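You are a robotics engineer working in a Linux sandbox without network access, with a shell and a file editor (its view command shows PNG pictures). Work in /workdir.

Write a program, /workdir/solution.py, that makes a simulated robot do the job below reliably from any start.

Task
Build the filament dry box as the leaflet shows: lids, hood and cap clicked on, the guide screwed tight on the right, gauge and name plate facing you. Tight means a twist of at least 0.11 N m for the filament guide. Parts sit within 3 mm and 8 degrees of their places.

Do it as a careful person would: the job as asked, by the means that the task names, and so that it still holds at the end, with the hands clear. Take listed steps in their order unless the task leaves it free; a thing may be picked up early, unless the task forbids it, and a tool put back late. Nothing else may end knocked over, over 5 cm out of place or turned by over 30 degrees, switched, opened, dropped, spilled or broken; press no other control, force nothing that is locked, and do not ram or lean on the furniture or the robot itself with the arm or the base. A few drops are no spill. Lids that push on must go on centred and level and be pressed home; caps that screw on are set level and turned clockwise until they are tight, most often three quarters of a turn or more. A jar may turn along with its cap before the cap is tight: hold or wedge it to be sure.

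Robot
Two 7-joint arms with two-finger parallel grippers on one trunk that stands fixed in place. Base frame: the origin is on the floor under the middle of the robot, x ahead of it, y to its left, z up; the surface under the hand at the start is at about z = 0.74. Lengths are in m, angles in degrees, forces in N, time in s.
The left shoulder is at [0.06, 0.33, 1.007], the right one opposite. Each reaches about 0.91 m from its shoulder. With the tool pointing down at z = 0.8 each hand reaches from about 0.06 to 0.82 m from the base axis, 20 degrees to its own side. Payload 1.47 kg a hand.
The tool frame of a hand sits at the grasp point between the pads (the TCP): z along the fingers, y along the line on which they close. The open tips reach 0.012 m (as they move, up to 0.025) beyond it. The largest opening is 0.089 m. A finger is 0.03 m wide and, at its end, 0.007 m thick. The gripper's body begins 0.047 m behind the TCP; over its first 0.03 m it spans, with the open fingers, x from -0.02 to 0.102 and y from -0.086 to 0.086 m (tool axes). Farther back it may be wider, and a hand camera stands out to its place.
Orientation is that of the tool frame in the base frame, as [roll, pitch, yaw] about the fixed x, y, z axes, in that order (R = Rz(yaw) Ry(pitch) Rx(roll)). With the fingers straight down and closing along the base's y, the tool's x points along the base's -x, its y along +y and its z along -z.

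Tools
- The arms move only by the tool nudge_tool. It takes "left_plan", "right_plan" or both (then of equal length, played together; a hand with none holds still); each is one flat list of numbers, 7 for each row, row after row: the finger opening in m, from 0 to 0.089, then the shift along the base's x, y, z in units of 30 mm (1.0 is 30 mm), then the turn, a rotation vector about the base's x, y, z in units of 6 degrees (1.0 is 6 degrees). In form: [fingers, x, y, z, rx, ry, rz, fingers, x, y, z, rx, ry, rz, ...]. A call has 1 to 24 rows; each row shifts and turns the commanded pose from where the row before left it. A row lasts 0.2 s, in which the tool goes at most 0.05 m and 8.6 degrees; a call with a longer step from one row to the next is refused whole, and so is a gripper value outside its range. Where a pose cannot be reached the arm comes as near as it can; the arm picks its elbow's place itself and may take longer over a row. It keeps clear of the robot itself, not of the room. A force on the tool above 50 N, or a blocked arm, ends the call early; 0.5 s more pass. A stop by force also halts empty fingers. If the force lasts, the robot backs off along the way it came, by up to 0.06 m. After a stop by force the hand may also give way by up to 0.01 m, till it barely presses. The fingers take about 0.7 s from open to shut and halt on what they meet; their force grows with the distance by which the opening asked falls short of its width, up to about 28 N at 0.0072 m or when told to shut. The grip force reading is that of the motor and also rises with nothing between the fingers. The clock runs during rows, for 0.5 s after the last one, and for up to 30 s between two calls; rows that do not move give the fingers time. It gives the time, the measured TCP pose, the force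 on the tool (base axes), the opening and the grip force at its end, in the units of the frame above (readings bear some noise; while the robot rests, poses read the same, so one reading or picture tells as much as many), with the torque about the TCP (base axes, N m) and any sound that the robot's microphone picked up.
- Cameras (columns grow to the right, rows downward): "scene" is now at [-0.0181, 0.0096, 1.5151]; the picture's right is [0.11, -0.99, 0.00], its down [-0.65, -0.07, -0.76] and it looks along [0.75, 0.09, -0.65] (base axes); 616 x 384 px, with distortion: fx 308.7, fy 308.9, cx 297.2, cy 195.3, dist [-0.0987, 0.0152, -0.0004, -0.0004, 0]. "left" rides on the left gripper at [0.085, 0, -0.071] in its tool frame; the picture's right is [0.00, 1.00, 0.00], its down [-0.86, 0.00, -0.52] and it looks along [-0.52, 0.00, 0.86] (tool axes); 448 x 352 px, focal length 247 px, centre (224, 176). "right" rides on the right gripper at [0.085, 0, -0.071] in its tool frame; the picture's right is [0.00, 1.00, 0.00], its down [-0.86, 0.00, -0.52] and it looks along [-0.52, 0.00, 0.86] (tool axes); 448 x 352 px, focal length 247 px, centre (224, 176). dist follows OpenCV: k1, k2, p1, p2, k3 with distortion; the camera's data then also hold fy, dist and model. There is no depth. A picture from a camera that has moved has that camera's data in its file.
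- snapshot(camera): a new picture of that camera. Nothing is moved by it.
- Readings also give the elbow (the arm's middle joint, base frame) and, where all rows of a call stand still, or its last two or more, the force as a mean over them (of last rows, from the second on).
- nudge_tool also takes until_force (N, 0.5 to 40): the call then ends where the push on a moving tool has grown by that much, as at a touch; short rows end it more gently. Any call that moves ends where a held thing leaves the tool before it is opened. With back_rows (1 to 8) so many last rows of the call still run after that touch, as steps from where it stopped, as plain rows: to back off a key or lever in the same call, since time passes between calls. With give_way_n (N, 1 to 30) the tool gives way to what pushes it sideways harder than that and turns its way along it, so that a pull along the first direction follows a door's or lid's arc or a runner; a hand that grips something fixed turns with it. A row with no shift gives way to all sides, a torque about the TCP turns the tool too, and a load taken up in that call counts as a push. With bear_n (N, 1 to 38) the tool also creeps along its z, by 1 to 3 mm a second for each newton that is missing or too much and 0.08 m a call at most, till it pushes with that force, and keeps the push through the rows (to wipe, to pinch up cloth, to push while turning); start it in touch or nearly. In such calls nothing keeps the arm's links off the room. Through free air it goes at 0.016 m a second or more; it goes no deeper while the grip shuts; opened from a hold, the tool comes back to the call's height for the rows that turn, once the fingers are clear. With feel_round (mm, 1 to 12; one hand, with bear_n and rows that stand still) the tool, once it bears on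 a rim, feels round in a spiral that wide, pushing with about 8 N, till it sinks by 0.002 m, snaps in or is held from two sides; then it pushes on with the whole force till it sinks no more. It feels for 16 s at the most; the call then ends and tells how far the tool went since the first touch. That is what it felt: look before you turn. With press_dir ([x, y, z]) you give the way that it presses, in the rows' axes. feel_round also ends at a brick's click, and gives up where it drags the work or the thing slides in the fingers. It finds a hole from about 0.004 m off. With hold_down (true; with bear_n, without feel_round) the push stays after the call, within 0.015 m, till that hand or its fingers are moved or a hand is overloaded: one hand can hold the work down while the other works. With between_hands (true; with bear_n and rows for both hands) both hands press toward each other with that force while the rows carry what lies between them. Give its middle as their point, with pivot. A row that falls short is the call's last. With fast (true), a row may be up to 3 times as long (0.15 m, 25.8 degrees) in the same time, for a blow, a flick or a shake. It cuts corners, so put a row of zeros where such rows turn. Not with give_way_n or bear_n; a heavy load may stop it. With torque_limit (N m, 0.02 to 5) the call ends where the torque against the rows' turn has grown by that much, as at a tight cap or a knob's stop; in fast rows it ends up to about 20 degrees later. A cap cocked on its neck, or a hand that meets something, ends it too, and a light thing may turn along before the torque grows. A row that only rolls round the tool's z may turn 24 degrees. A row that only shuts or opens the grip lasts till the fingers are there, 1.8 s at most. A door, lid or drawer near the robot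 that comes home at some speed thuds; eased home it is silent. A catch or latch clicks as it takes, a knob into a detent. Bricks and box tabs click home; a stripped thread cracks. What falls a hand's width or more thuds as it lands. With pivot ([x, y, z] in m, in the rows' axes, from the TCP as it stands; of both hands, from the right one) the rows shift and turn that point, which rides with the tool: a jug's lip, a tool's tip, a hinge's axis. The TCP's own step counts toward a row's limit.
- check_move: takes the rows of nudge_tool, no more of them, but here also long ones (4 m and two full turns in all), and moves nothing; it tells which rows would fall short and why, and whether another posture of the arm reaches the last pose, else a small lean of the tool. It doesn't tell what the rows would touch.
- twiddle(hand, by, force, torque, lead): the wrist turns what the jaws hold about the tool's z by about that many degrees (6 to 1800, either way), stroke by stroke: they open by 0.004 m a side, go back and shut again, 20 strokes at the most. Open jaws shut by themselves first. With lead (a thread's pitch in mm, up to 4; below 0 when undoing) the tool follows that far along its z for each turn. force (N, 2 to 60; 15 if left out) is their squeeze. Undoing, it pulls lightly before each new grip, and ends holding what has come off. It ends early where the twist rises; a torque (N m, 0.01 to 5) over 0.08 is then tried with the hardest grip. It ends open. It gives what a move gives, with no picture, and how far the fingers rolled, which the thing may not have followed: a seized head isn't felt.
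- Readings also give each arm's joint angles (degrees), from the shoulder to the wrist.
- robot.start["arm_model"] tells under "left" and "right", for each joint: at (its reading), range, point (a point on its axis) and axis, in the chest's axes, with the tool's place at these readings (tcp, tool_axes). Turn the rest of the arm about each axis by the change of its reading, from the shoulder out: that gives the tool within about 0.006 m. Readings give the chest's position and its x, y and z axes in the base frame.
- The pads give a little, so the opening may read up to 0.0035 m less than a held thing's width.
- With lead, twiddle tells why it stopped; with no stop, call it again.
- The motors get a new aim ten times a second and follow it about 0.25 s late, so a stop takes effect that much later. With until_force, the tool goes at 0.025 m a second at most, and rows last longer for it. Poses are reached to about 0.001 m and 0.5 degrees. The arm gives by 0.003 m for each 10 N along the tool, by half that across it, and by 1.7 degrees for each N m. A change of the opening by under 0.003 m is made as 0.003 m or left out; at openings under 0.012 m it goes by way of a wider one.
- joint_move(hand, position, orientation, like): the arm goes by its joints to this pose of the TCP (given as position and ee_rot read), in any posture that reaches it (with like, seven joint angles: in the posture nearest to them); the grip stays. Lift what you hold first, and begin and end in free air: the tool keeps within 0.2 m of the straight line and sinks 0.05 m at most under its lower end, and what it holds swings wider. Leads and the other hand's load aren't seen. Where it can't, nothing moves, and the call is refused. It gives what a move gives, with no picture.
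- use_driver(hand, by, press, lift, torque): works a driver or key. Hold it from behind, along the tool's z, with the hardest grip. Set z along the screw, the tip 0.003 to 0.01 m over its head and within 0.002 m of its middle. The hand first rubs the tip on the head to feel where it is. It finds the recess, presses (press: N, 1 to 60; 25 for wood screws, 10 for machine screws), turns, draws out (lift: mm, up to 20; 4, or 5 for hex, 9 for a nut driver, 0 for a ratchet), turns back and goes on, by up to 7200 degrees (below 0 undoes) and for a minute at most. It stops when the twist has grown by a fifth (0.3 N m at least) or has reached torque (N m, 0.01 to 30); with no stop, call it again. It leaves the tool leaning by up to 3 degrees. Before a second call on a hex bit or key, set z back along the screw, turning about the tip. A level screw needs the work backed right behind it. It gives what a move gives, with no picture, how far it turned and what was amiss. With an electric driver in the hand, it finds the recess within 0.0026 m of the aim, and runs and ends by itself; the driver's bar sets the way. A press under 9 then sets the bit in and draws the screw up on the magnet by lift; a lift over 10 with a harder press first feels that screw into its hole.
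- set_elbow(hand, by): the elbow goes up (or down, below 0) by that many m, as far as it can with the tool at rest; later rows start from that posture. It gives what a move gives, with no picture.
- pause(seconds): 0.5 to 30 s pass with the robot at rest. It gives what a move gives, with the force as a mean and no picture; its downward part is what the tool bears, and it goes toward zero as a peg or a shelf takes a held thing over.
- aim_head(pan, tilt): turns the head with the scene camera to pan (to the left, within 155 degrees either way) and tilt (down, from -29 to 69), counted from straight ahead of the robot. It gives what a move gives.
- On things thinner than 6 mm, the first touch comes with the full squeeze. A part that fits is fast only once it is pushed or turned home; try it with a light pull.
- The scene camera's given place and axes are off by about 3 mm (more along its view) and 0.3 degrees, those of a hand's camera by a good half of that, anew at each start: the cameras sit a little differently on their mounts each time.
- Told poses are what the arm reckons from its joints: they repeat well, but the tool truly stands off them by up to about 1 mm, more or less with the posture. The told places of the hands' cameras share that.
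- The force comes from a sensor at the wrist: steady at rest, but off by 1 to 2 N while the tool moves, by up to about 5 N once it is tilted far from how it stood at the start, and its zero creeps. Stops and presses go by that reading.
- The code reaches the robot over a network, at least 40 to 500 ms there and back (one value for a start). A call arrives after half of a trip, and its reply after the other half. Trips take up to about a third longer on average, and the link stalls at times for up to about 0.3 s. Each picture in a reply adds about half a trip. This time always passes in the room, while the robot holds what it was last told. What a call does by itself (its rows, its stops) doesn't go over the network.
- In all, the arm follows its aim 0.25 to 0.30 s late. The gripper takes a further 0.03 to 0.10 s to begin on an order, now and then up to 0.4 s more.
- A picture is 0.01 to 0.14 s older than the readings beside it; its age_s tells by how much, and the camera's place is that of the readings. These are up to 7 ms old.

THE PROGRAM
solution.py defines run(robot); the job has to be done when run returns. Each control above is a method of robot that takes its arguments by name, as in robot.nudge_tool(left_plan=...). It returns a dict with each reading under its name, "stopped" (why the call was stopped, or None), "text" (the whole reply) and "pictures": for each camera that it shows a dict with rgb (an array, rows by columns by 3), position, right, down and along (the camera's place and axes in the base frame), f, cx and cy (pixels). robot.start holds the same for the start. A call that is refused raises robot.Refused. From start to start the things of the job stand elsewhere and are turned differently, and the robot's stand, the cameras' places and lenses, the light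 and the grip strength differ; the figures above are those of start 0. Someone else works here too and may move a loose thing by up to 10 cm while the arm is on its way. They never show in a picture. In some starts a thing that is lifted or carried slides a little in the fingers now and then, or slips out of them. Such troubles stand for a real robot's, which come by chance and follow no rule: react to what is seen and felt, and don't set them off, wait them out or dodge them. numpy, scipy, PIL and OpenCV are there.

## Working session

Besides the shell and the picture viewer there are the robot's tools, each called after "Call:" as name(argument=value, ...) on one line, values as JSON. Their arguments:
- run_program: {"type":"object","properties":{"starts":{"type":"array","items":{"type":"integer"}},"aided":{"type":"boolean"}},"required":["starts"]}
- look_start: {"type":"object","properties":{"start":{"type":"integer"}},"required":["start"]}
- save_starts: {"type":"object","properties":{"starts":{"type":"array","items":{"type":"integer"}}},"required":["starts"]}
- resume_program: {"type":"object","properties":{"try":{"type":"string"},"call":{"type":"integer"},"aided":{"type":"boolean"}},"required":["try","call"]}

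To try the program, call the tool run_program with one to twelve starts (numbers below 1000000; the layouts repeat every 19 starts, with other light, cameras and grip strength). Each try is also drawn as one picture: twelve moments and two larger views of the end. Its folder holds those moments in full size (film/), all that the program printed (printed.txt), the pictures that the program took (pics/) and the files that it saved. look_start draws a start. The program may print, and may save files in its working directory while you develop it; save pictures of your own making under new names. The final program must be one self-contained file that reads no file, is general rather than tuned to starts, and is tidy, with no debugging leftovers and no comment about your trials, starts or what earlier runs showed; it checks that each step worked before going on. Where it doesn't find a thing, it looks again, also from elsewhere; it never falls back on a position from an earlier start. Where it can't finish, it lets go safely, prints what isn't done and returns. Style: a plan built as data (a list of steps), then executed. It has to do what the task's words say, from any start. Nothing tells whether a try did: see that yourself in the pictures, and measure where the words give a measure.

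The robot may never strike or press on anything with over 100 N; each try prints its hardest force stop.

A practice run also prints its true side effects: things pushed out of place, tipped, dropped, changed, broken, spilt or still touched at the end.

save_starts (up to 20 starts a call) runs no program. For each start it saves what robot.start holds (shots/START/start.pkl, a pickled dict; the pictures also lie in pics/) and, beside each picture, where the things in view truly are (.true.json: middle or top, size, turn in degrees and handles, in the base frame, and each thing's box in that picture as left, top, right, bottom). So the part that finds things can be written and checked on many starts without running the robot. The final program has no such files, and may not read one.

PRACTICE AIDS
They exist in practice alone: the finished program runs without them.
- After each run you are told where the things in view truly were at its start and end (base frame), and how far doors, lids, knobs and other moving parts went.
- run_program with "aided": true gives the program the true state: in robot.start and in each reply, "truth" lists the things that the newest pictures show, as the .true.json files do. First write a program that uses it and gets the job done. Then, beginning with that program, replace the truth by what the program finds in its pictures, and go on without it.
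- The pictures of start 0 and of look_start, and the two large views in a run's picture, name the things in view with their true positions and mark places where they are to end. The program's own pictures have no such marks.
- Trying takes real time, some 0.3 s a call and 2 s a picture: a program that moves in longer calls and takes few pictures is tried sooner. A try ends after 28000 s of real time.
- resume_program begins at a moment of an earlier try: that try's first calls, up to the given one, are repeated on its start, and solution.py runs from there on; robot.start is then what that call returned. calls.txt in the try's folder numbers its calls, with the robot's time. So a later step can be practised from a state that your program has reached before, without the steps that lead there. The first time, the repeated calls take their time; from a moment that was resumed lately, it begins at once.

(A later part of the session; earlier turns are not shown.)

```bash
cd /workdir; cat src/a_geom.py src/b_kin.py src/c_shape.py src/d_models.py src/d_parts.py
```

```text
import collections
import copy
import functools
import itertools

import cv2
import numpy as np
from scipy import ndimage
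from scipy.spatial.transform import Rotation

HANDS = ("left", "right")
X, Y, Z = np.eye(3)


class Trouble(Exception):
    """A step did not work out; the job looks again and tries once more."""


# ---------------------------------------------------------------- frames

def frame(p=(0, 0, 0), R=None):
    T = np.eye(4)
    T[:3, 3] = p
    if R is not None:
        T[:3, :3] = R
    return T


def turn(axis, degrees):
    return frame(R=Rotation.from_rotvec(np.asarray(axis, float) * np.radians(degrees)).as_matrix())


def shift(x=0.0, y=0.0, z=0.0):
    return frame((x, y, z))


def inverse(T):
    return frame(-T[:3, :3].T @ T[:3, 3], T[:3, :3].T)


def apply(T, points):
    return np.asarray(points, float) @ T[:3, :3].T + T[:3, 3]


def about(point, axis, degrees):
    return frame(point) @ turn(axis, degrees) @ frame(-np.asarray(point))


def unit(v):
    return v / (np.linalg.norm(v, axis=-1, keepdims=True) + 1e-12)


def angle_between(a, b):
    return float(np.degrees(np.arccos(np.clip(unit(a) @ unit(b), -1, 1))))


def heading(v):
    return float(np.degrees(np.arctan2(v[1], v[0])))


def wrap(degrees, period=360.0):
    return (degrees + period / 2) % period - period / 2


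def distance(A, B):
    return float(np.linalg.norm(A[:3, 3] - B[:3, 3]))


def twist_between(A, B):
    """Rotation vector, in degrees and base axes, that turns A into B."""
    return Rotation.from_matrix(B[:3, :3] @ A[:3, :3].T).as_rotvec(degrees=True)


def tool_axes(azimuth, lean):
    """Tool leaning `lean` from straight down toward `azimuth`, its camera on that side."""
    return turn(Z, azimuth) @ turn(Y, -lean) @ turn(X, 180)


# ---------------------------------------------------------------- arm kinematics

class Kinematics:
    """Forward and inverse kinematics of one arm, for many postures at once (degrees)."""

    STIFF = np.array([0.0, 0.04, 0.4, 0.0, 0.2, 0.0, 0.02])

    def __init__(self, start, hand):
        model = start["arm_model"][hand]
        chest = frame(start["chest position"], np.array(start["chest axes"]).T)
        self.zero = np.array(model["at"], float)
        self.low, self.high = np.array(model["range"], float).T
        self.points = apply(chest, model["point"])
        self.axes = unit(np.array(model["axis"]) @ chest[:3, :3].T)
        self.tool = chest @ frame(model["tcp"], Rotation.from_matrix(np.array(model["tool_axes"]).T).as_matrix())
        self.shoulder = self.points[0]
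        self.side = np.sign(self.shoulder[1])
        self.cross = np.array([np.cross(np.eye(3), a) for a in self.axes])

    def forward(self, q):
        """Tool frames, and each joint's point and axis."""
        q = np.atleast_2d(q)
        n = len(q)
        angle = np.radians(q - self.zero)
        R, t = np.tile(np.eye(3), (n, 1, 1)), np.zeros((n, 3))
        points, axes = np.empty((n, 7, 3)), np.empty((n, 7, 3))
        for j, K in enumerate(self.cross):
            points[:, j], axes[:, j] = R @ self.points[j] + t, R @ self.axes[j]
            a = angle[:, j, None, None]
            R = R @ (np.eye(3) + np.sin(a) * K + (1 - np.cos(a)) * (K @ K))
            t = points[:, j] - R @ self.points[j]
        T = np.tile(np.eye(4), (n, 1, 1))
        T[:, :3, :3], T[:, :3, 3] = R @ self.tool[:3, :3], R @ self.tool[:3, 3] + t
        return T, points, axes

    def _linearise(self, q, goals):
        T, points, axes = self.forward(q)
        spin = Rotation.from_matrix(goals[:, :3, :3] @ T[:, :3, :3].transpose(0, 2, 1)).as_rotvec()
        error = np.concatenate([goals[:, :3, 3] - T[:, :3, 3], 0.3 * spin], axis=1)
        J = np.concatenate([np.cross(axes, T[:, None, :3, 3] - points), 0.3 * axes], axis=2)
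        return error, J.transpose(0, 2, 1)

    def solve(self, goals, q, rounds=12, rest=None):
        """Damped least squares from the postures q; the free elbow is drawn toward `rest`."""
        q = np.array(q, float)
        for k in range(rounds):
            error, J = self._linearise(q, goals)
            back = J.transpose(0, 2, 1) @ np.linalg.inv(J @ J.transpose(0, 2, 1) + 2e-4 * np.eye(6))
            wish = np.radians(rest - q) * self.STIFF if rest is not None and k < rounds - 6 else 0 * q
            step = wish + (back @ (error - (J @ wish[..., None])[..., 0])[..., None])[..., 0]
            step /= np.maximum(1.0, np.abs(step).max(axis=1, keepdims=True) / 0.5)
            q = np.clip(q + np.degrees(step), self.low + 4, self.high - 4)
        error, J = self._linearise(q, goals)
        ease = np.sqrt(np.abs(np.linalg.eigvalsh(J @ J.transpose(0, 2, 1))[:, 0]))
        return q, np.where(np.linalg.norm(error, axis=1) < 0.0008, ease, 0.0)

    def postures(self, goals, rest):
        """A posture like `rest` for each goal, and its ease (zero out of reach)."""
        q = np.tile(np.array(rest, float), (len(goals), 1))
        out = goals[:, :3, 3] - 0.2 * goals[:, :3, 2] - self.shoulder
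        q[:, 0] -= self.side * np.degrees(np.arctan2(out[:, 1], out[:, 0]))
        local = self.forward(q)[0][:, :3, :3].transpose(0, 2, 1) @ goals[:, :3, :3]
        roll = np.degrees(np.arctan2(local[:, 1, 0] - local[:, 0, 1], local[:, 0, 0] + local[:, 1, 1]))
        q[:, 6] = np.clip(roll * np.sign(self.axes[6] @ self.tool[:3, 2]), -160, 160)
        return self.solve(goals, q, rounds=26, rest=np.array(rest, float))

    def balls(self, q):
        """Centres and radii of balls that cover the elbow, forearm and wrist."""
        T, points, axes = self.forward(q)
        elbow, wrist, flange = points[:, 3], points[:, 4], points[:, 6]
        back = axes[:, 4] * np.sign(((elbow - wrist) * axes[:, 4]).sum(axis=1, keepdims=True))
        centres = [elbow, wrist] + [wrist + back * d for d in (0.07, 0.14, 0.21, 0.28)]
        centres += [flange - T[:, :3, 2] * d for d in (0.04, 0.11)]
        return np.stack(centres, axis=1), np.array([0.08, 0.075, 0.07, 0.06, 0.06, 0.06, 0.055, 0.06])


# ---------------------------------------------------------------- solids

BARE, DARK, GREY, WHITE, RED, ORANGE, YELLOW, GREEN, TEAL, BLUE = (1 << bit for bit in range(10))


class Solid:
    """A box, or a cylinder or tube along its z, with its place in the owner's frame (metres).

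    It looks "drawn" (its edges show), "plain" (they do not) or "glass" (it hides nothing either).
    """

    def __init__(self, is_round, T, half, look="drawn", bore=-1.0):
        self.is_round, self.T, self.half, self.look, self.bore = is_round, T, np.array(half, float), look, bore
        self.back = inverse(T)
        rims = np.vstack([circle(0, 0, z, half[0], half[0] / 3)[:, :3] for z in (-half[2], half[2])])
        self.corners = apply(T, rims if is_round else self.half * list(itertools.product((-1, 1), repeat=3)))
        self.colour = self.tints = 0

    def clearance(self, points):
        p = np.abs(apply(self.back, points))
        if self.is_round:
            r = np.hypot(p[..., 0], p[..., 1])
            d = np.stack([np.maximum(r - self.half[0], self.bore - r), p[..., 2] - self.half[2]], axis=-1)
        else:
            d = p - self.half
        return np.linalg.norm(np.maximum(d, 0), axis=-1) + np.minimum(d.max(axis=-1), 0)

    def hides(self, eye, points, grow):
        """Whether the line of sight to each point runs through the solid."""
        o, half = apply(self.back, eye), self.half + grow
        d = apply(self.back, points) - o
        d = np.where(np.abs(d) < 1e-9, 1e-9, d)
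        a, b = (-half - o) / d, (half - o) / d
        near, far = np.minimum(a, b).max(axis=1), np.maximum(a, b).min(axis=1)
        if self.is_round:
            dd, od = (d[:, :2] ** 2).sum(axis=1), d[:, :2] @ o[:2]
            root = np.sqrt(np.maximum(od ** 2 - dd * (o[:2] @ o[:2] - half[0] ** 2), 0))
            near, far = np.maximum(near, (-od - root) / dd), np.minimum(far, (-od + root) / dd)
        return np.minimum(far, 1.0) > np.maximum(near, 0.0)

    def edges(self, eye, step):
        """Points on the edges and outline, with their directions."""
        r, _, h = self.half
        if self.is_round:
            e = apply(self.back, eye)
            runs = [circle(0, 0, z, radius, step) for z in (-h, h) for radius in (r, self.bore) if radius > 0]
            spread = np.arccos(min(1.0, r / max(np.hypot(e[0], e[1]), 1e-9)))
            for a in np.arctan2(e[1], e[0]) + np.array([-spread, spread]):
                runs.append(line((r * np.cos(a), r * np.sin(a), -h), (r * np.cos(a), r * np.sin(a), h), step))
        else:
            corners = self.half * list(itertools.product((-1, 1), repeat=3))
            runs = [line(a, b, step) for a, b in itertools.combinations(corners, 2) if (a != b).sum() == 1]
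        runs = np.vstack(runs)
        return np.hstack([apply(self.T, runs[:, :3]), runs[:, 3:] @ self.T[:3, :3].T])

    def surface(self, step):
        """Points spread over the surface."""
        ticks = [np.linspace(-h, h, int(np.ceil(2 * h / step)) + 1) for h in self.half]
        p = np.array(list(itertools.product(*ticks)))
        p = p[(np.abs(p) >= self.half - 1e-9).any(axis=1)]
        if self.is_round:
            p[:, :2] = unit(p[:, :2]) * np.abs(p[:, :2]).max(axis=1, keepdims=True)
        return apply(self.T, p)


def line(a, b, step):
    a, b = np.asarray(a, float), np.asarray(b, float)
    n = max(1, int(np.linalg.norm(b - a) / step))
    return np.hstack([a + (b - a) * ((np.arange(n) + 0.5) / n)[:, None], np.tile(unit(b - a), (n, 1))])


def circle(x, y, z, r, step):
    a = np.linspace(0, 2 * np.pi, max(12, int(2 * np.pi * r / step)), endpoint=False)
    return np.c_[x + r * np.cos(a), y + r * np.sin(a), z + 0 * a, -np.sin(a), np.cos(a), 0 * a]


def box(xs, ys, zs, look="drawn"):
    """A box from its extents in millimetres."""
    spans = np.array([xs, ys, zs], float) / 1000
    return Solid(False, frame(spans.mean(axis=1)), np.abs(spans[:, 1] - spans[:, 0]) / 2, look)


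def cylinder(radius, zs, x=0.0, y=0.0, look="drawn", bore=-1000.0):
    """An upright cylinder from its measures in millimetres."""
    return Solid(True, frame(np.array([x, y, sum(zs) / 2]) / 1000),
                 np.array([radius, radius, abs(zs[1] - zs[0]) / 2]) / 1000, look, bore / 1000)


def drum(radius, xs, bore=-1000.0):
    """A cylinder that lies along x."""
    upright = cylinder(radius, xs, bore=bore)
    return Solid(True, turn(Y, 90) @ upright.T, upright.half, bore=upright.bore)


def painted(colour, *solids, or_else=0):
    """Gives solids the colour by which they are found, and others that they may show as well."""
    for solid in solids:
        solid.colour, solid.tints = colour, colour | or_else
    return list(solids)


def rectangle(x, y, half_x, half_y, z):
    corners = [(x + a * half_x, y + b * half_y, z) for a, b in ((-1, -1), (1, -1), (1, 1), (-1, 1))]
    return list(zip(corners, corners[1:] + corners[:1]))


def walls(x, y, outer, inner, zs, look):
    """The four walls between two rectangles, given by their half sizes."""
    return [wall for s in (-1, 1) for wall in (
        box((x + s * inner[0], x + s * outer[0]), (y - outer[1], y + outer[1]), zs, look),
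        box((x - outer[0], x + outer[0]), (y + s * inner[1], y + s * outer[1]), zs, look))]


class Shape:
    """Solids, and further lines (two ends) and level circles (x, y, z, radius) in millimetres."""

    def __init__(self, solids, lines=(), circles=(), clear=False):
        self.solids, self.clear = solids, clear
        self.coloured = [s for s in solids if s.colour]
        self.colours = {s.colour: s.tints for s in self.coloured}
        self.lines = np.array(lines, float) / 1000
        self.circles = np.array(circles, float) / 1000
        self.corners = np.vstack([s.corners for s in solids])
        self.low, self.high = self.corners.min(axis=0), self.corners.max(axis=0)
        self.middle = (self.low + self.high) / 2
        self.radius = np.linalg.norm(self.corners - self.middle, axis=1).max()

    def clearance(self, T, points):
        local = apply(inverse(T), points)
        return np.min([s.clearance(local) for s in self.solids], axis=0)

    def hides(self, T, eye, points, grow):
        back = inverse(T)
        eye, points = apply(back, eye), apply(back, points)
        return np.any([s.hides(eye, points, grow) for s in self.solids if s.look != "glass"], axis=0)

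    def edges(self, T, eye, step):
        local_eye = apply(inverse(T), eye)
        runs = [s.edges(local_eye, step) for s in self.solids if s.look == "drawn"]
        runs += [line(a, b, step) for a, b in self.lines] + [circle(*c, step) for c in self.circles]
        runs = np.vstack(runs)
        return apply(T, runs[:, :3]), runs[:, 3:] @ T[:3, :3].T

    def surface(self, step):
        return np.vstack([s.surface(step) for s in self.solids])


# ---------------------------------------------------------------- the hand

TABLE = 0.74
OPEN = 0.089
MOUNT = frame((0.085, 0, -0.071), np.array([[0, 1, 0], [-0.85535, 0, -0.51805], [-0.51805, 0, 0.85535]]).T)


def finger_tip(gap):
    """How far the finger tips reach beyond the TCP; they swing on links."""
    return float(np.sqrt(0.055 ** 2 - (gap / 2 - 0.009) ** 2) - 0.030)


def hand_parts(gap):
    """The solids of a hand at this opening, each with the room it is to keep and its grain."""
    g, t = gap * 500, finger_tip(gap) * 1000
    parts = [(cylinder(57, (-160, -76)), 0.006, 0.016), (box((50, 103), (-22, 22), (-100, -47)), 0.006, 0.014)]
    for s in (-1, 1):
        parts += [(box((-15, 15), (s * g, s * (g + 7.5)), (t - 14, t)), 0.001, 0.005),
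                  (box((-15, 15), (s * g, s * (g + 12)), (t - 37, t - 14)), 0.001, 0.008),
                  (box((-20, 20), (s * g, s * (g + 22)), (t - 51, t - 37)), 0.002, 0.014),
                  (box((-20, 20), (s * g, s * (g + 39)), (-76, t - 51)), 0.003, 0.014)]
    return parts


@functools.lru_cache(None)
def hand_points(gap):
    clouds = [(solid.surface(grain), room) for solid, room, grain in hand_parts(gap)]
    return np.vstack([c for c, _ in clouds]), np.hstack([np.full(len(c), room) for c, room in clouds])


def finger_shape(gap):
    return Shape([solid for solid, _, _ in hand_parts(gap)[2:]])


def finger_outline(gap):
    """The edges of the finger tips as the hand's own camera sees them."""
    g, t = gap * 500, finger_tip(gap) * 1000 - 1.4
    lines = []
    for s in (-1, 1):
        inner, outer = s * g, s * (g + 7.5)
        lines += [[(14.8, s * (g + 2), t - 0.25), (14.8, outer, t - 0.25)], [(12, inner, t), (-12, inner, t)],
                  [(-14.6, inner, t - 2), (-14.6, inner, t - 26)], [(14.8, outer, t), (14.8, outer, t - 13)]]
    return Shape([box((-1, 1), (-1, 1), (t - 1, t), "plain")], lines, clear=True)


# ---------------------------------------------------------------- the parts

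Grasp = collections.namedtuple("Grasp", "T width cost")


def pinches(at, width, reach, leans, depth=3.0, cost=0.0, sides=(0, 180)):
    """Grasps that close along the y of the frame `at` on its origin, coming from its z.

    The lowest corner of the pads ends `reach` mm past that origin, at each lean of the tool.
    """
    grasps = []
    for side, lean in itertools.product(sides, leans):
        sin, cos = abs(np.sin(np.radians(lean))), max(np.cos(np.radians(lean)), 1e-3)
        deep = np.clip((reach - 15 * sin) / cos, depth, reach)
        aside = np.sign(lean) * np.clip((reach - deep * cos) / max(sin, 1e-3) - 15, -11, 0)
        pad = shift(aside / 1000, 0, finger_tip(width / 1000) - deep / 1000)
        grasps.append(Grasp(at @ tool_axes(side, lean) @ inverse(pad), width / 1000, cost + abs(lean - 15) / 60))
    return grasps


def presses(height, leans=(12, 20, 30, 40, 50, 60)):
    """Poses in which the lower edge of the shut finger tips lies just over the middle of a top."""
    edge = shift(-0.015, 0, finger_tip(0))
    return [Grasp(mm(z=height + 4) @ tool_axes(0, lean) @ inverse(edge), 0.0, lean / 60) for lean in leans]


def mm(x=0.0, y=0.0, z=0.0):
    return shift(x / 1000, y / 1000, z / 1000)


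class Kind:
    """A sort of part: its shape, the turns that leave it the same, and the ways to grip it.

    `rests` are the ways it can lie on the table, and `yaws` the headings that a search tells apart.
    """

    def __init__(self, name, shape, turns=(frame(),), grasps=(), axis=None, hauls=(), rests=(frame(),),
                 yaws=range(0, 180, 15)):
        self.name, self.shape, self.turns, self.axis = name, shape, np.array(turns), axis
        self.grasps, self.hauls, self.yaws = grasps, hauls, yaws
        self.rests = [shift(z=TABLE - (shape.corners @ R[2, :3]).min()) @ R for R in rests]
        self.points = shape.surface(min(0.012, shape.radius / 4))

    def stands_round(self, T):
        """Whether a turn about the vertical leaves the part the same in this pose."""
        return self.axis is not None and abs(T[2, :3] @ self.axis) > 0.99


def foot_shape():
    solids = painted(DARK, box((-54.7, 54.8), (-106.5, 106.5), (0, 10), "plain"),
                     box((-74.8, -54), (-107.5, 107.5), (0, 9)), or_else=GREY)
    lines, circles = rectangle(0, 0, 49.4, 101.4, 10), []
    for x, y, outer, inner, top, lip in ((0, 0, (54.8, 106.5), (49.4, 101.4), 17, 14.4),
                                         (-26, -75, (10.6, 20.6), (7.4, 17.4), 17.8, 16.3),
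                                         (-65.8, 0, (7.6, 28.5), (4.7, 25.4), 16.3, 14.8)):
        solids += walls(x, y, outer, inner, (9, lip), "plain")
        solids += walls(x, y, outer, np.array(outer) - 1.5, (lip, top), "plain")
        lines += rectangle(x, y, *outer, top) + rectangle(x, y, *inner, lip)
    lines += rectangle(0, 0, 55.5, 107.8, 1)
    for x, y in RINGS:
        solids.append(cylinder(18.6, (10, 17.7), x, y, "glass", bore=15.5))
        circles += [(x, y, 17.7, 18.6), (x, y, 15.7, 15.5)]
    for x, y in itertools.product((-31, 31), (-34, 34)):
        solids += [box((x - 3, x + 3), (y + s * 4.5, y + s * 10), (10, 31.5)) for s in (-1, 1)]
        solids.append(box((x - 3, x + 3), (y - 10, y + 10), (10, 22.5)))
    return Shape(solids, lines, circles)


def hood_shape():
    solids = painted(ORANGE, box((-6, 6), (-30, 30), (149.5, 172)))
    solids += painted(DARK, box((-49, 49), (-101, 101), (146.5, 149.5)), or_else=GREY)
    solids += painted(YELLOW, cylinder(8.3, (149.5, 151.5), 0, -72), cylinder(4.3, (151.5, 160), 0, -72), or_else=ORANGE)
    solids += [box((a * 46, a * 49), (b * 98, b * 101), (9, 146.5)) for a in (-1, 1) for b in (-1, 1)]
    solids += walls(0, 0, (49, 101), (46, 98), (0, 9), "drawn") + walls(0, 0, (49, 101), (46, 98), (9, 146.5), "glass")
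    return Shape(solids)


RINGS = ((22, 77), (22, -77), (-22, 77))
ROUND = [turn(Z, a) for a in range(0, 360, 15)]
LEANS = (0, 8, 15, 22, 30, 38, 45)
CROSSWISE = turn(Z, 90)

ROUND_RESTS = (frame(), turn(Y, 90))
BLOCK_RESTS = (frame(), turn(Y, 90), turn(X, 90))

FOOT = Kind("foot", foot_shape(), yaws=range(-75, 91, 15))
ROLLER = Kind("roller",
              Shape(painted(ORANGE, drum(10, (-24, 24)), drum(14, (-26.5, -24)), drum(14, (24, 26.5))) + [drum(4, (-34, 34))]),
              [turn(Z, 0), turn(Z, 180)], pinches(frame(), 20, 13, (0, 8, 15, 21, 26), sides=(0,)), X,
              rests=(mm(z=8.5), frame()))
POT = Kind("pot", Shape(painted(WHITE | GREY, cylinder(15, (0, 33.5)), cylinder(12, (33.5, 39.5)), or_else=ORANGE)
                        + painted(ORANGE, cylinder(9.3, (39.4, 39.5)))),
           ROUND, pinches(mm(z=27), 30, 10, LEANS, sides=(0,)), Z, rests=ROUND_RESTS, yaws=range(0, 360, 15))
LID = Kind("lid", Shape(painted(TEAL, cylinder(15.45, (0, 10.3))) + [cylinder(14.8, (10.3, 10.9))],
                        circles=[(0, 0, 10.9, r + side) for r in (3.1, 6.6, 10.1) for side in (-0.5, 0.5)]),
           ROUND, pinches(mm(z=8), 31.2, 6.3, LEANS, sides=(0,)), Z, rests=ROUND_RESTS)
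GAUGE = Kind("gauge", Shape(painted(WHITE | GREY, box((-7, 7), (-17, 17), (0, 32)))),
             grasps=pinches(mm(z=26) @ CROSSWISE, 14, 12, (-15, 0, 15, 30), cost=0.1)
             + pinches(mm(z=28), 34, 6.5, (-15,) + LEANS), rests=BLOCK_RESTS)
PLATE = Kind("name plate", Shape(painted(YELLOW, box((-4, 4), (-25, 25), (0, 24)))),
             grasps=pinches(mm(z=18) @ CROSSWISE, 8, 7, (-15, 0, 15, 30))
             + pinches(mm(z=18), 50, 9, (-15,) + LEANS), rests=BLOCK_RESTS)
SPOOL = Kind("spool", Shape(painted(GREEN, drum(52, (-19, 19), 26))
                            + painted(GREEN, drum(60, (-22, -19), 26), drum(60, (19, 22), 26), or_else=DARK)),
             [turn(Z, a) @ turn(X, b) for a in (0, 180) for b in range(-60, 61, 20)],
             pinches(mm(z=45) @ CROSSWISE, 44, 15, (0,), sides=(0,))
             + [g for s in (-1, 1) for g in pinches(mm(-20.5, s * 38.8), 42.4, 18.3, (60,), 12.4, -0.3, (0,))], X,
             rests=(mm(z=6), turn(Y, 90)))
HOOD = Kind("hood", hood_shape(),
            grasps=pinches(mm(z=164), 60, 12, range(-75, 76, 15), depth=8)
            + pinches(mm(z=169), 60, 11, (-90, 90), depth=10)
            + pinches(mm(z=164) @ CROSSWISE, 12, 12, (0, 15, 30), cost=0.2),
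            hauls=[g for a in (-1, 1) for b in (-1, 1) for g in pinches(
                mm(a * 20, b * 99.5, 8) @ turn(X, 180) @ turn(Z, 90 + a * 90), 3, 16, (30, 42), 10, sides=(0,))]
            + [g for a in (-20, 20) for g in pinches(mm(z=173) @ turn(Z, a), 61, 16, (90,), 16)],
            rests=(frame(), turn(Y, -90), turn(Y, 90)), yaws=range(0, 360, 15))
GUIDE = Kind("guide", Shape(painted(BLUE, cylinder(11.8, (0, 11)), cylinder(13, (11, 21)), cylinder(5, (21, 30)))),
             ROUND, pinches(mm(z=16), 26, 11, LEANS, depth=5, sides=(0,)), Z, rests=ROUND_RESTS,
             yaws=range(0, 360, 15))
CAP = Kind("cap", Shape(painted(RED, cylinder(9, (0, 16)))), ROUND, pinches(mm(z=11), 18, 8, LEANS, sides=(0,)), Z,
           rests=ROUND_RESTS)

RACK = Kind("roller rack", Shape(painted(WHITE | GREY, box((-38, 38), (-60, 60), (0, 5)), or_else=DARK)
                                 + [box((a * 28, a * 35), (b * 24, b * 46), (5, 23), "plain")
                                    for a in (-1, 1) for b in (-1, 1)]))
SPOOL_HOLDER = Shape([box((-30, 30), (-52, 52), (-66, -39))])


class Thing:
    """A part and where it was last seen; once built in, its seat and whether it has been made fast."""

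    def __init__(self, kind, T):
        self.kind, self.T = kind, T
        self.seat, self.fast, self.faced = None, False, False

    @property
    def body(self):
        return self.kind.shape, self.T

    @property
    def centre(self):
        return apply(self.T, self.kind.shape.middle)
```

```bash
cd /workdir; cat src/e_view.py src/e_work.py
```

```text
# ---------------------------------------------------------------- pictures

class View:
    """A picture, its camera's frame (right, down, along) and what blocks its sight."""

    def __init__(self, picture):
        self.T = frame(picture["position"], np.array([picture["right"], picture["down"], picture["along"]]).T)
        self.blockers = []
        self.rgb = cv2.GaussianBlur(np.asarray(picture["rgb"], np.float32), (0, 0), 0.6)
        self.K = np.array([[picture["f"], 0, picture["cx"] - 0.5],
                           [0, picture.get("fy", picture["f"]), picture["cy"] - 0.5], [0, 0, 1]])
        self.dist = np.array(picture.get("dist", np.zeros(5)), float)

    def moved(self, T, blockers=()):
        view = copy.copy(self)
        view.T, view.blockers = T, list(blockers)
        return view

    @property
    def eye(self):
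        return self.T[:3, 3]

    def project(self, points):
        c = apply(inverse(self.T), np.atleast_2d(points))
        n = c[:, :2] / np.maximum(c[:, 2:], 1e-3)
        r2 = np.minimum((n ** 2).sum(axis=1, keepdims=True), 3.0)
        return n * (1 + self.dist[0] * r2 + self.dist[1] * r2 ** 2) * np.diag(self.K)[:2] + self.K[:2, 2]

    def on_level(self, pixels, z):
        """Where the rays through these pixels meet the level z."""
        n = cv2.undistortPoints(np.array(pixels, float).reshape(-1, 1, 2), self.K, self.dist)[:, 0]
        rays = np.c_[n, np.ones(len(n))] @ self.T[:3, :3].T
        return self.eye + rays * (z - self.eye[2]) / np.minimum(rays[:, 2:], -1e-3)

    def shows(self, points, others=(), border=3):
        """Which points are inside the picture and not behind a hand or one of `others`."""
        points = np.atleast_2d(points)
        uv = self.project(points)
        seen = ((uv >= border) & (uv < np.array(self.rgb.shape[1::-1]) - 1 - border)).all(axis=1)
        for shape, T in self.blockers:
            seen &= ~shape.hides(T, self.eye, points, 0.0012)
        for shape, T in others:
            seen &= ~shape.hides(T, self.eye, points, 0.0002)
        return seen

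    def colours(self, uv, image=None):
        image = self.rgb if image is None else image
        uv = np.asarray(uv, np.float32)
        flat = uv.reshape(-1, uv.shape[-2], 2)
        values = cv2.remap(image, flat[..., 0], flat[..., 1], cv2.INTER_LINEAR, borderMode=cv2.BORDER_REPLICATE)
        return values.reshape(uv.shape[:-1] + image.shape[2:])


class Outline:
    """The edges of a shape that a view can see, in the shape's own frame."""

    def __init__(self, view, shape, T, others):
        depth = np.linalg.norm(apply(T, shape.middle) - view.eye)
        points, along = shape.edges(T, view.eye, 2.5 * depth / view.K[0, 0])
        whole = np.ones(len(points), bool) if shape.clear else ~shape.hides(T, view.eye, points, -0.0002)
        keep = whole & view.shows(points, others)
        self.view, self.share = view, keep.sum() / max(whole.sum(), 1)
        self.points, self.along = apply(inverse(T), points[keep]), along[keep] @ T[:3, :3]


class Profile:
    """The contrast found across each edge point of an outline at one pose."""

    TICK = 0.5

    def __init__(self, outline, T, span):
        self.view = view = outline.view
        self.points = apply(T, outline.points)
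        self.offsets = np.arange(-span, span + self.TICK / 2, self.TICK)
        self.uv = view.project(self.points)
        tangent = unit(view.project(apply(T, outline.points + 1e-4 * outline.along)) - self.uv)
        self.normal = tangent[:, ::-1] * [1, -1]
        across = self.uv[:, None] + self.normal[:, None] * np.r_[-span - 0.5, self.offsets, span + 0.5][:, None]
        colour = sum(view.colours(across + k * tangent[:, None]) for k in (-1, 0, 1)) / 3
        level = ndimage.uniform_filter1d(colour.mean(axis=2), 13, axis=1)[:, 1:-1]
        self.contrast = np.linalg.norm(colour[:, 2:] - colour[:, :-2], axis=2) / (level + 25)
        self.merit = self.contrast ** 2 / (self.contrast ** 2 + 0.08 ** 2)

    def slopes(self, moves):
        """Pixels across the edge for one unit of each move."""
        return np.stack([((self.view.project(apply(m(0.01), self.points)) - self.uv) * self.normal).sum(axis=1) * 100
                         for m in moves], axis=1)

    def nearest_edge(self, width):
        """Offset of the likeliest edge across each point, and its weight."""
        c = self.contrast
        peak = (c[:, 1:-1] >= c[:, :-2]) & (c[:, 1:-1] > c[:, 2:])
        score = peak * np.sqrt(c[:, 1:-1]) * np.exp(-0.5 * (self.offsets[1:-1] / width) ** 2)
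        rows, k = np.arange(len(c)), score.argmax(axis=1) + 1
        a, b, d = c[rows, k - 1], c[rows, k], c[rows, k + 1]
        offset = self.offsets[k] + self.TICK * np.clip(0.5 * (a - d) / np.minimum(a - 2 * b + d, -1e-9), -0.5, 0.5)
        return offset, self.merit[rows, k] * (score.max(axis=1) > 0)


def slide(axis, reach):
    """A freedom of a fit: a shift along an axis, of about `reach` metres."""
    return lambda centre: lambda u: frame(np.asarray(axis) * reach * u)


def swivel(axis, reach):
    """A freedom of a fit: a turn about an axis through the thing, of about `reach` degrees."""
    return lambda centre: lambda u: about(centre, axis, reach * u)


Fit = collections.namedtuple("Fit", "T score share")


class Fitter:
    """Moves a shape within its freedoms until its edges lie on those of the views.

    Only the `wide` freedoms are searched; the `narrow` ones just take up what is left.
    """

    def __init__(self, views, shape, T, wide, narrow=(), others=()):
        self.views, self.shape, self.start, self.others, self.wide = views, shape, T, others, len(wide)
        self.moves = [freedom(apply(T, shape.middle)) for freedom in (*wide, *narrow)]

    def pose(self, amounts):
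        return functools.reduce(lambda T, pair: pair[0](pair[1]) @ T, zip(self.moves, amounts), self.start)

    def outlines(self, amounts):
        found = [Outline(view, self.shape, self.pose(amounts), self.others) for view in self.views]
        return [outline for outline in found if len(outline.points) >= 8]

    def peaks(self, outlines, amounts, scale, count):
        """The best few places on a grid round `amounts`."""
        profiles = [Profile(outline, self.pose(amounts), 9 + int(20 * scale ** 2)) for outline in outlines]
        slopes = np.vstack([p.slopes(self.moves[:self.wide]) for p in profiles])
        ticks = int(min(15, 2500 ** (1 / self.wide))) | 1
        grid = scale * np.array(list(itertools.product(np.linspace(-1, 1, ticks), repeat=self.wide)))
        coarse = scale * np.sqrt((slopes ** 2).mean(axis=0)).max() / (ticks - 1) / Profile.TICK
        merit = ndimage.gaussian_filter1d(np.vstack([p.merit for p in profiles]), max(0.7 * coarse, 0.5), axis=1)
        some = np.arange(0, len(merit), 1 + len(merit) // 500)
        index = np.rint(grid @ slopes[some].T / Profile.TICK + merit.shape[1] // 2).astype(int)
        score = merit[some, np.clip(index, 0, merit.shape[1] - 1)].mean(axis=1)
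        top = ndimage.maximum_filter(score.reshape([ticks] * self.wide), 3).ravel() == score
        return [amounts + np.pad(grid[k], (0, len(amounts) - self.wide)) for k in np.argsort(-score * top)[:count]]

    def polish(self, outlines, amounts):
        for width in (2.0, 1.3, 1.0, 0.8):
            profiles = [Profile(outline, self.pose(amounts), 5) for outline in outlines]
            offset, weight = np.hstack([p.nearest_edge(width) for p in profiles])
            slopes, step = np.vstack([p.slopes(self.moves) for p in profiles]), 0 * amounts
            for _ in range(4):
                w = weight / (1 + ((offset - slopes @ step) / (0.7 * width)) ** 2) ** 2
                step = np.linalg.solve(slopes.T @ (slopes * w[:, None]) + 4 * np.eye(len(step)),
                                       slopes.T @ (w * offset) - 4 * amounts)
            amounts = amounts + step
        offset, weight = np.hstack([Profile(o, self.pose(amounts), 3).nearest_edge(1.0) for o in outlines])
        return float(np.mean(weight * np.exp(-offset ** 2))), amounts

    def best(self):
        """The pose, the share of its edges that found contrast, and the share in sight."""
        none = np.zeros(len(self.moves))
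        first, found = self.outlines(none), []
        for rough in [none] + (self.peaks(first, none, 1.0, 2) if first else []):
            outlines = first if rough is none else self.outlines(rough)
            if outlines:
                starts = [none] * (rough is none) + self.peaks(outlines, rough, 0.3, 2)
                found += [self.polish(outlines, amounts) for amounts in starts]
        amounts = max(found, key=lambda f: f[0] * (1 - 0.03 * f[1] @ f[1]), default=(0, none))[1]
        outlines = self.outlines(amounts)
        if not outlines:
            return Fit(self.start, 0.0, 0.0)
        score, amounts = self.polish(outlines, amounts)
        return Fit(self.pose(amounts), score, max(outline.share for outline in outlines))


# ---------------------------------------------------------------- finding things by their colours

HUES = {RED: -4, ORANGE: -56, YELLOW: -82, GREEN: -149, TEAL: 180, BLUE: 135}
BARE_CHROMA = np.array([-0.18, -0.14])


def table_colour(views):
    """The logarithm of the table's colour in the pictures of one camera."""
    points = np.array([(x, y, TABLE) for x in np.arange(0.55, 0.9, 0.01) for y in np.arange(-0.5, 0.5, 0.01)])
    return np.median(np.vstack([np.log(view.colours(view.project(points)[:, None])[view.shows(points), 0] + 6)
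                                for view in views]), axis=0)


class Patches:
    """A view sorted into colours. Things that have been found claim their pixels and hide what is lower."""

    def __init__(self, view, table):
        self.view = view
        light = np.log(view.rgb + 6) - table
        away = light[..., [0, 2]] - light[..., [1]]
        chroma, level = away + BARE_CHROMA, light.mean(axis=2)
        strength, unlike = np.linalg.norm(chroma, axis=2), np.linalg.norm(away, axis=2)
        hue = np.degrees(np.arctan2(chroma[..., 1:], chroma[..., :1]))
        self.labels = np.select([(strength > 0.36) & (unlike > 0.25), unlike < strength, level > 0, level > -0.45],
                                [np.array(list(HUES))[np.abs(wrap(hue - list(HUES.values()))).argmin(axis=2)],
                                 BARE, WHITE, GREY], DARK).astype(np.uint16)
        self.cover = np.zeros(level.shape, np.float32)
        for shape, T in view.blockers:
            self.claim(shape, T, np.inf)

    def polygon(self, solid, T, origin=0):
        return cv2.convexHull(np.rint((self.view.project(apply(T, solid.corners)) - origin) * 16).astype(np.int32))

    def claim(self, shape, T, height=None):
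        for solid in shape.solids:
            if (solid.colour or height) and apply(inverse(self.view.T) @ T, solid.T[:3, 3])[2] > 0.01:
                mask = cv2.fillConvexPoly(np.zeros(self.cover.shape, np.uint8), self.polygon(solid, T), 1, shift=4)
                mask = (cv2.dilate(mask, np.ones((7, 7))) > 0) & (bool(height) | (self.labels & solid.colour > 0))
                self.labels[mask] = 0
                self.cover[mask] = np.maximum(self.cover[mask], height or apply(T, solid.corners)[:, 2].max())

    def blobs(self, colour, z, least):
        """Where the patches of a colour lie if they are at the level z, given their least area there."""
        mask = cv2.morphologyEx((self.labels & colour > 0).astype(np.uint8), cv2.MORPH_OPEN, np.ones((3, 3)))
        _, _, stats, centres = cv2.connectedComponentsWithStats(mask)
        points = self.view.on_level(centres, z)[1:]
        areas = stats[1:, cv2.CC_STAT_AREA] * ((points - self.view.eye) ** 2).sum(axis=1) / self.view.K[0, 0] ** 2
        return points[(areas > least) & (areas < 60 * least)]

    def compare(self, shape, T):
        """For each colour of a shape: the pixels that agree with it, those that could, and all of them."""
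        uv = self.view.project(apply(T, shape.corners))
        low, high = np.floor(uv.min(axis=0)).astype(int) - 12, np.ceil(uv.max(axis=0)).astype(int) + 12
        a, b = np.maximum(low, 0), np.minimum(high, self.labels.shape[::-1])
        if (b - a < 13).any() or (high - low > 1500).any():
            return np.zeros((len(shape.colours), 3))
        drawn, eye = np.zeros((high - low)[::-1], np.uint16), apply(inverse(T), self.view.eye)
        allowed = drawn.copy()
        for solid in sorted(shape.coloured, key=lambda solid: -abs(eye[2] - solid.T[2, 3])):
            polygon = self.polygon(solid, T, low)
            cv2.fillConvexPoly(drawn, polygon, solid.colour, shift=4)
            cv2.fillConvexPoly(allowed, polygon, solid.tints, shift=4)
        window, part = np.s_[a[1]:b[1], a[0]:b[0]], np.s_[a[1] - low[1]:b[1] - low[1], a[0] - low[0]:b[0] - low[0]]
        labels, plain = self.labels[window], self.cover[window] < apply(T, shape.middle)[2]
        agree, counts = labels & allowed[part] > 0, []
        for colour, tints in shape.colours.items():
            own = drawn == colour
            near = cv2.dilate(own[part].astype(np.uint8), np.ones((17, 17))) > 0
            counts.append(((own[part] & agree).sum(),
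                           (own[part] & plain).sum() + (near & ~agree & (labels & tints > 0)).sum(), own.sum()))
        return np.array(counts, float)


def likeness(sights, shape, T):
    """How well a shape fills the patches of its colours, from 0 to 1."""
    counts = np.array([sight.compare(shape, T) for sight in sights])
    agree, could = (counts[..., :2] / (counts[..., 2:] + 10)).sum(axis=0).T
    return float(np.mean(agree / (could + 0.4)))


def climb(sights, shape, T, shifts, turns, sizes=(4, 2, 1)):
    """Shifts and turns a shape along and about the given axes for as long as its likeness grows."""
    score = likeness(sights, shape, T)
    for size in sizes:
        for _ in range(8):
            before = score
            for axis, is_turn in [(a, False) for a in shifts] + [(a, True) for a in turns]:
                for sign in (size, -size):
                    step = sign * (0.001 + shape.radius / 50)
                    moved = (about(apply(T, shape.middle), axis, 3 * sign) if is_turn else frame(axis * step)) @ T
                    better = likeness(sights, shape, moved)
                    if better > score:
                        T, score = moved, better
                        break
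            if score < before + 0.002:
                break
    return score, T


def guesses(sights, kind, rests, ground):
    """Poses in which a part might account for a patch of its most telling colour, with the sights that show them."""
    solids = [solid for solid in kind.shape.coloured if solid.colour == kind.shape.coloured[0].colour]
    corners = np.vstack([solid.corners for solid in solids])
    middle, least = corners.mean(axis=0), np.prod(np.sort(np.ptp(corners, axis=0))[:2]) * 0.25
    for rest in rests:
        mark, places = apply(rest, middle), []
        for point in np.vstack([sight.blobs(solids[0].colour, mark[2], least) for sight in sights]):
            if ground.is_open(point) and all(np.linalg.norm(point - p) > 0.02 for p in places):
                places.append(point)
        yaws = (0,) if kind.stands_round(rest) else kind.yaws
        for point in places:
            near = sorted((s for s in sights if s.view.shows(point)[0]), key=lambda s: np.linalg.norm(s.view.eye - point))
            if near:
                yield near[:4], [frame(point) @ turn(Z, yaw) @ frame(-mark) @ rest for yaw in yaws]


Find = collections.namedtuple("Find", "score T sights")


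def search(sights, kind, ground):
    """The poses in which a part may lie on the table, the likeliest first."""
    finds = []
    for near, poses in guesses(sights, kind, kind.rests, ground):
        scores = np.array([likeness(near, kind.shape, T) for T in poses])
        peaks = (scores >= np.roll(scores, 1)) & (scores >= np.roll(scores, -1)) & (scores > max(0.1, 0.6 * scores.max()))
        for k in np.argsort(-scores * peaks)[:min(2, peaks.sum())]:
            finds.append(Find(*climb(near, kind.shape, poses[k], [X, Y], [Z] * (len(poses) > 1)), near))
    return sorted((f for f in finds if ground.is_open(apply(f.T, kind.shape.middle))), key=lambda find: -find.score)


def recognise(sights, kind, count, ground, bodies):
    """Finds up to `count` things of a kind by colour and edges, and claims their pixels."""
    finds, rough = [], search(sights, kind, ground)
    for score, T, near in rough[:4 * count + 2]:
        if score > max(0.2, 0.5 * rough[0].score):
            reach = 0.004 + kind.shape.radius / 12
            wide = [slide(X, reach), slide(Y, reach)] + [swivel(Z, 8)] * (not kind.stands_round(T))
            fit = Fitter([sight.view for sight in near[:2]], kind.shape, T, wide, others=bodies).best()
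            finds.append(Find(np.sqrt(fit.score) * (1.0 if T[2, 2] > 0.9 else 0.85), fit.T, near))
    for _ in range(count):
        merit, T = max(((f.score * likeness(f.sights, kind.shape, f.T), f.T) for f in finds),
                       key=lambda pair: pair[0], default=(0, None))
        if merit < 0.15:
            return
        for sight in sights:
            sight.claim(kind.shape, T)
        yield merit, T


class Ground:
    """A map of the table: how far it goes, and how high the clutter stands that is no part of the job."""

    CELL, CORNER, SIZE = 0.01, np.array([0.2, -1.0]), (120, 200)
    middle, radius = np.array([0.8, 0.0, TABLE]), 1.5

    def __init__(self, sights):
        self.cells = np.dstack([np.dstack(np.indices(self.SIZE)) * self.CELL + self.CORNER, np.full(self.SIZE, TABLE)])
        bare = cv2.morphologyEx((self.votes(sights, 0.0)[0] > 0).astype(np.uint8), cv2.MORPH_OPEN, np.ones((5, 5)))
        _, pieces, stats, _ = cv2.connectedComponentsWithStats(bare)
        rim = cv2.convexHull(cv2.findNonZero((pieces == 1 + stats[1:, cv2.CC_STAT_AREA].argmax()).astype(np.uint8)))
        self.table = cv2.fillConvexPoly(np.zeros(self.SIZE, np.uint8), rim, 1) > 0
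        self.open, self.top = self.table, np.zeros(self.SIZE)

    def votes(self, sights, height):
        """How many views see bare table through each cell at this height, and how many see something unknown."""
        points, bare, unknown = self.cells.reshape(-1, 3) + height * Z, 0, 0
        for sight in sights:
            uv = np.rint(sight.view.project(points)).astype(int)
            inside = ((uv >= 0) & (uv < sight.labels.shape[::-1])).all(axis=1)
            labels = sight.labels[uv[:, 1] * inside, uv[:, 0] * inside] * inside
            bare, unknown = bare + (labels == BARE), unknown + (labels > BARE)
        return bare.reshape(self.SIZE), unknown.reshape(self.SIZE)

    def shut_out_furniture(self, sights):
        """Rules out broad stretches where no table shows, like the leaflet with its pictures of the parts."""
        bare, unknown = self.votes(sights, 0.0)
        self.open = self.table & ~ndimage.binary_opening(((bare == 0) & (unknown > 0)) | ~self.table, np.ones((11, 11)))

    def add_clutter(self, sights, bodies):
        bare, unknown = self.votes(sights, 0.0)
        standing = ndimage.binary_erosion(self.table) & (bare == 0) & (unknown > 0)
        for shape, T in bodies:
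            standing &= shape.clearance(T, self.cells) > 0.025
        standing = ndimage.binary_opening(standing, np.ones((3, 3)))
        for height in np.arange(0.02, 0.31, 0.02):
            self.top[ndimage.binary_dilation(standing, np.ones((3, 3)))] = TABLE + height
            standing &= self.votes(sights, height)[0] == 0

    def index(self, points):
        cell = np.clip(np.rint((points[..., :2] - self.CORNER) / self.CELL), 0, np.array(self.SIZE) - 1).astype(int)
        return cell[..., 0], cell[..., 1]

    def is_open(self, points):
        return self.open[self.index(points)]

    def clearance(self, _, points):
        return points[..., 2] - self.top[self.index(points)]

    @staticmethod
    def hides(_, eye, points, grow):
        return np.zeros(len(points), bool)
```

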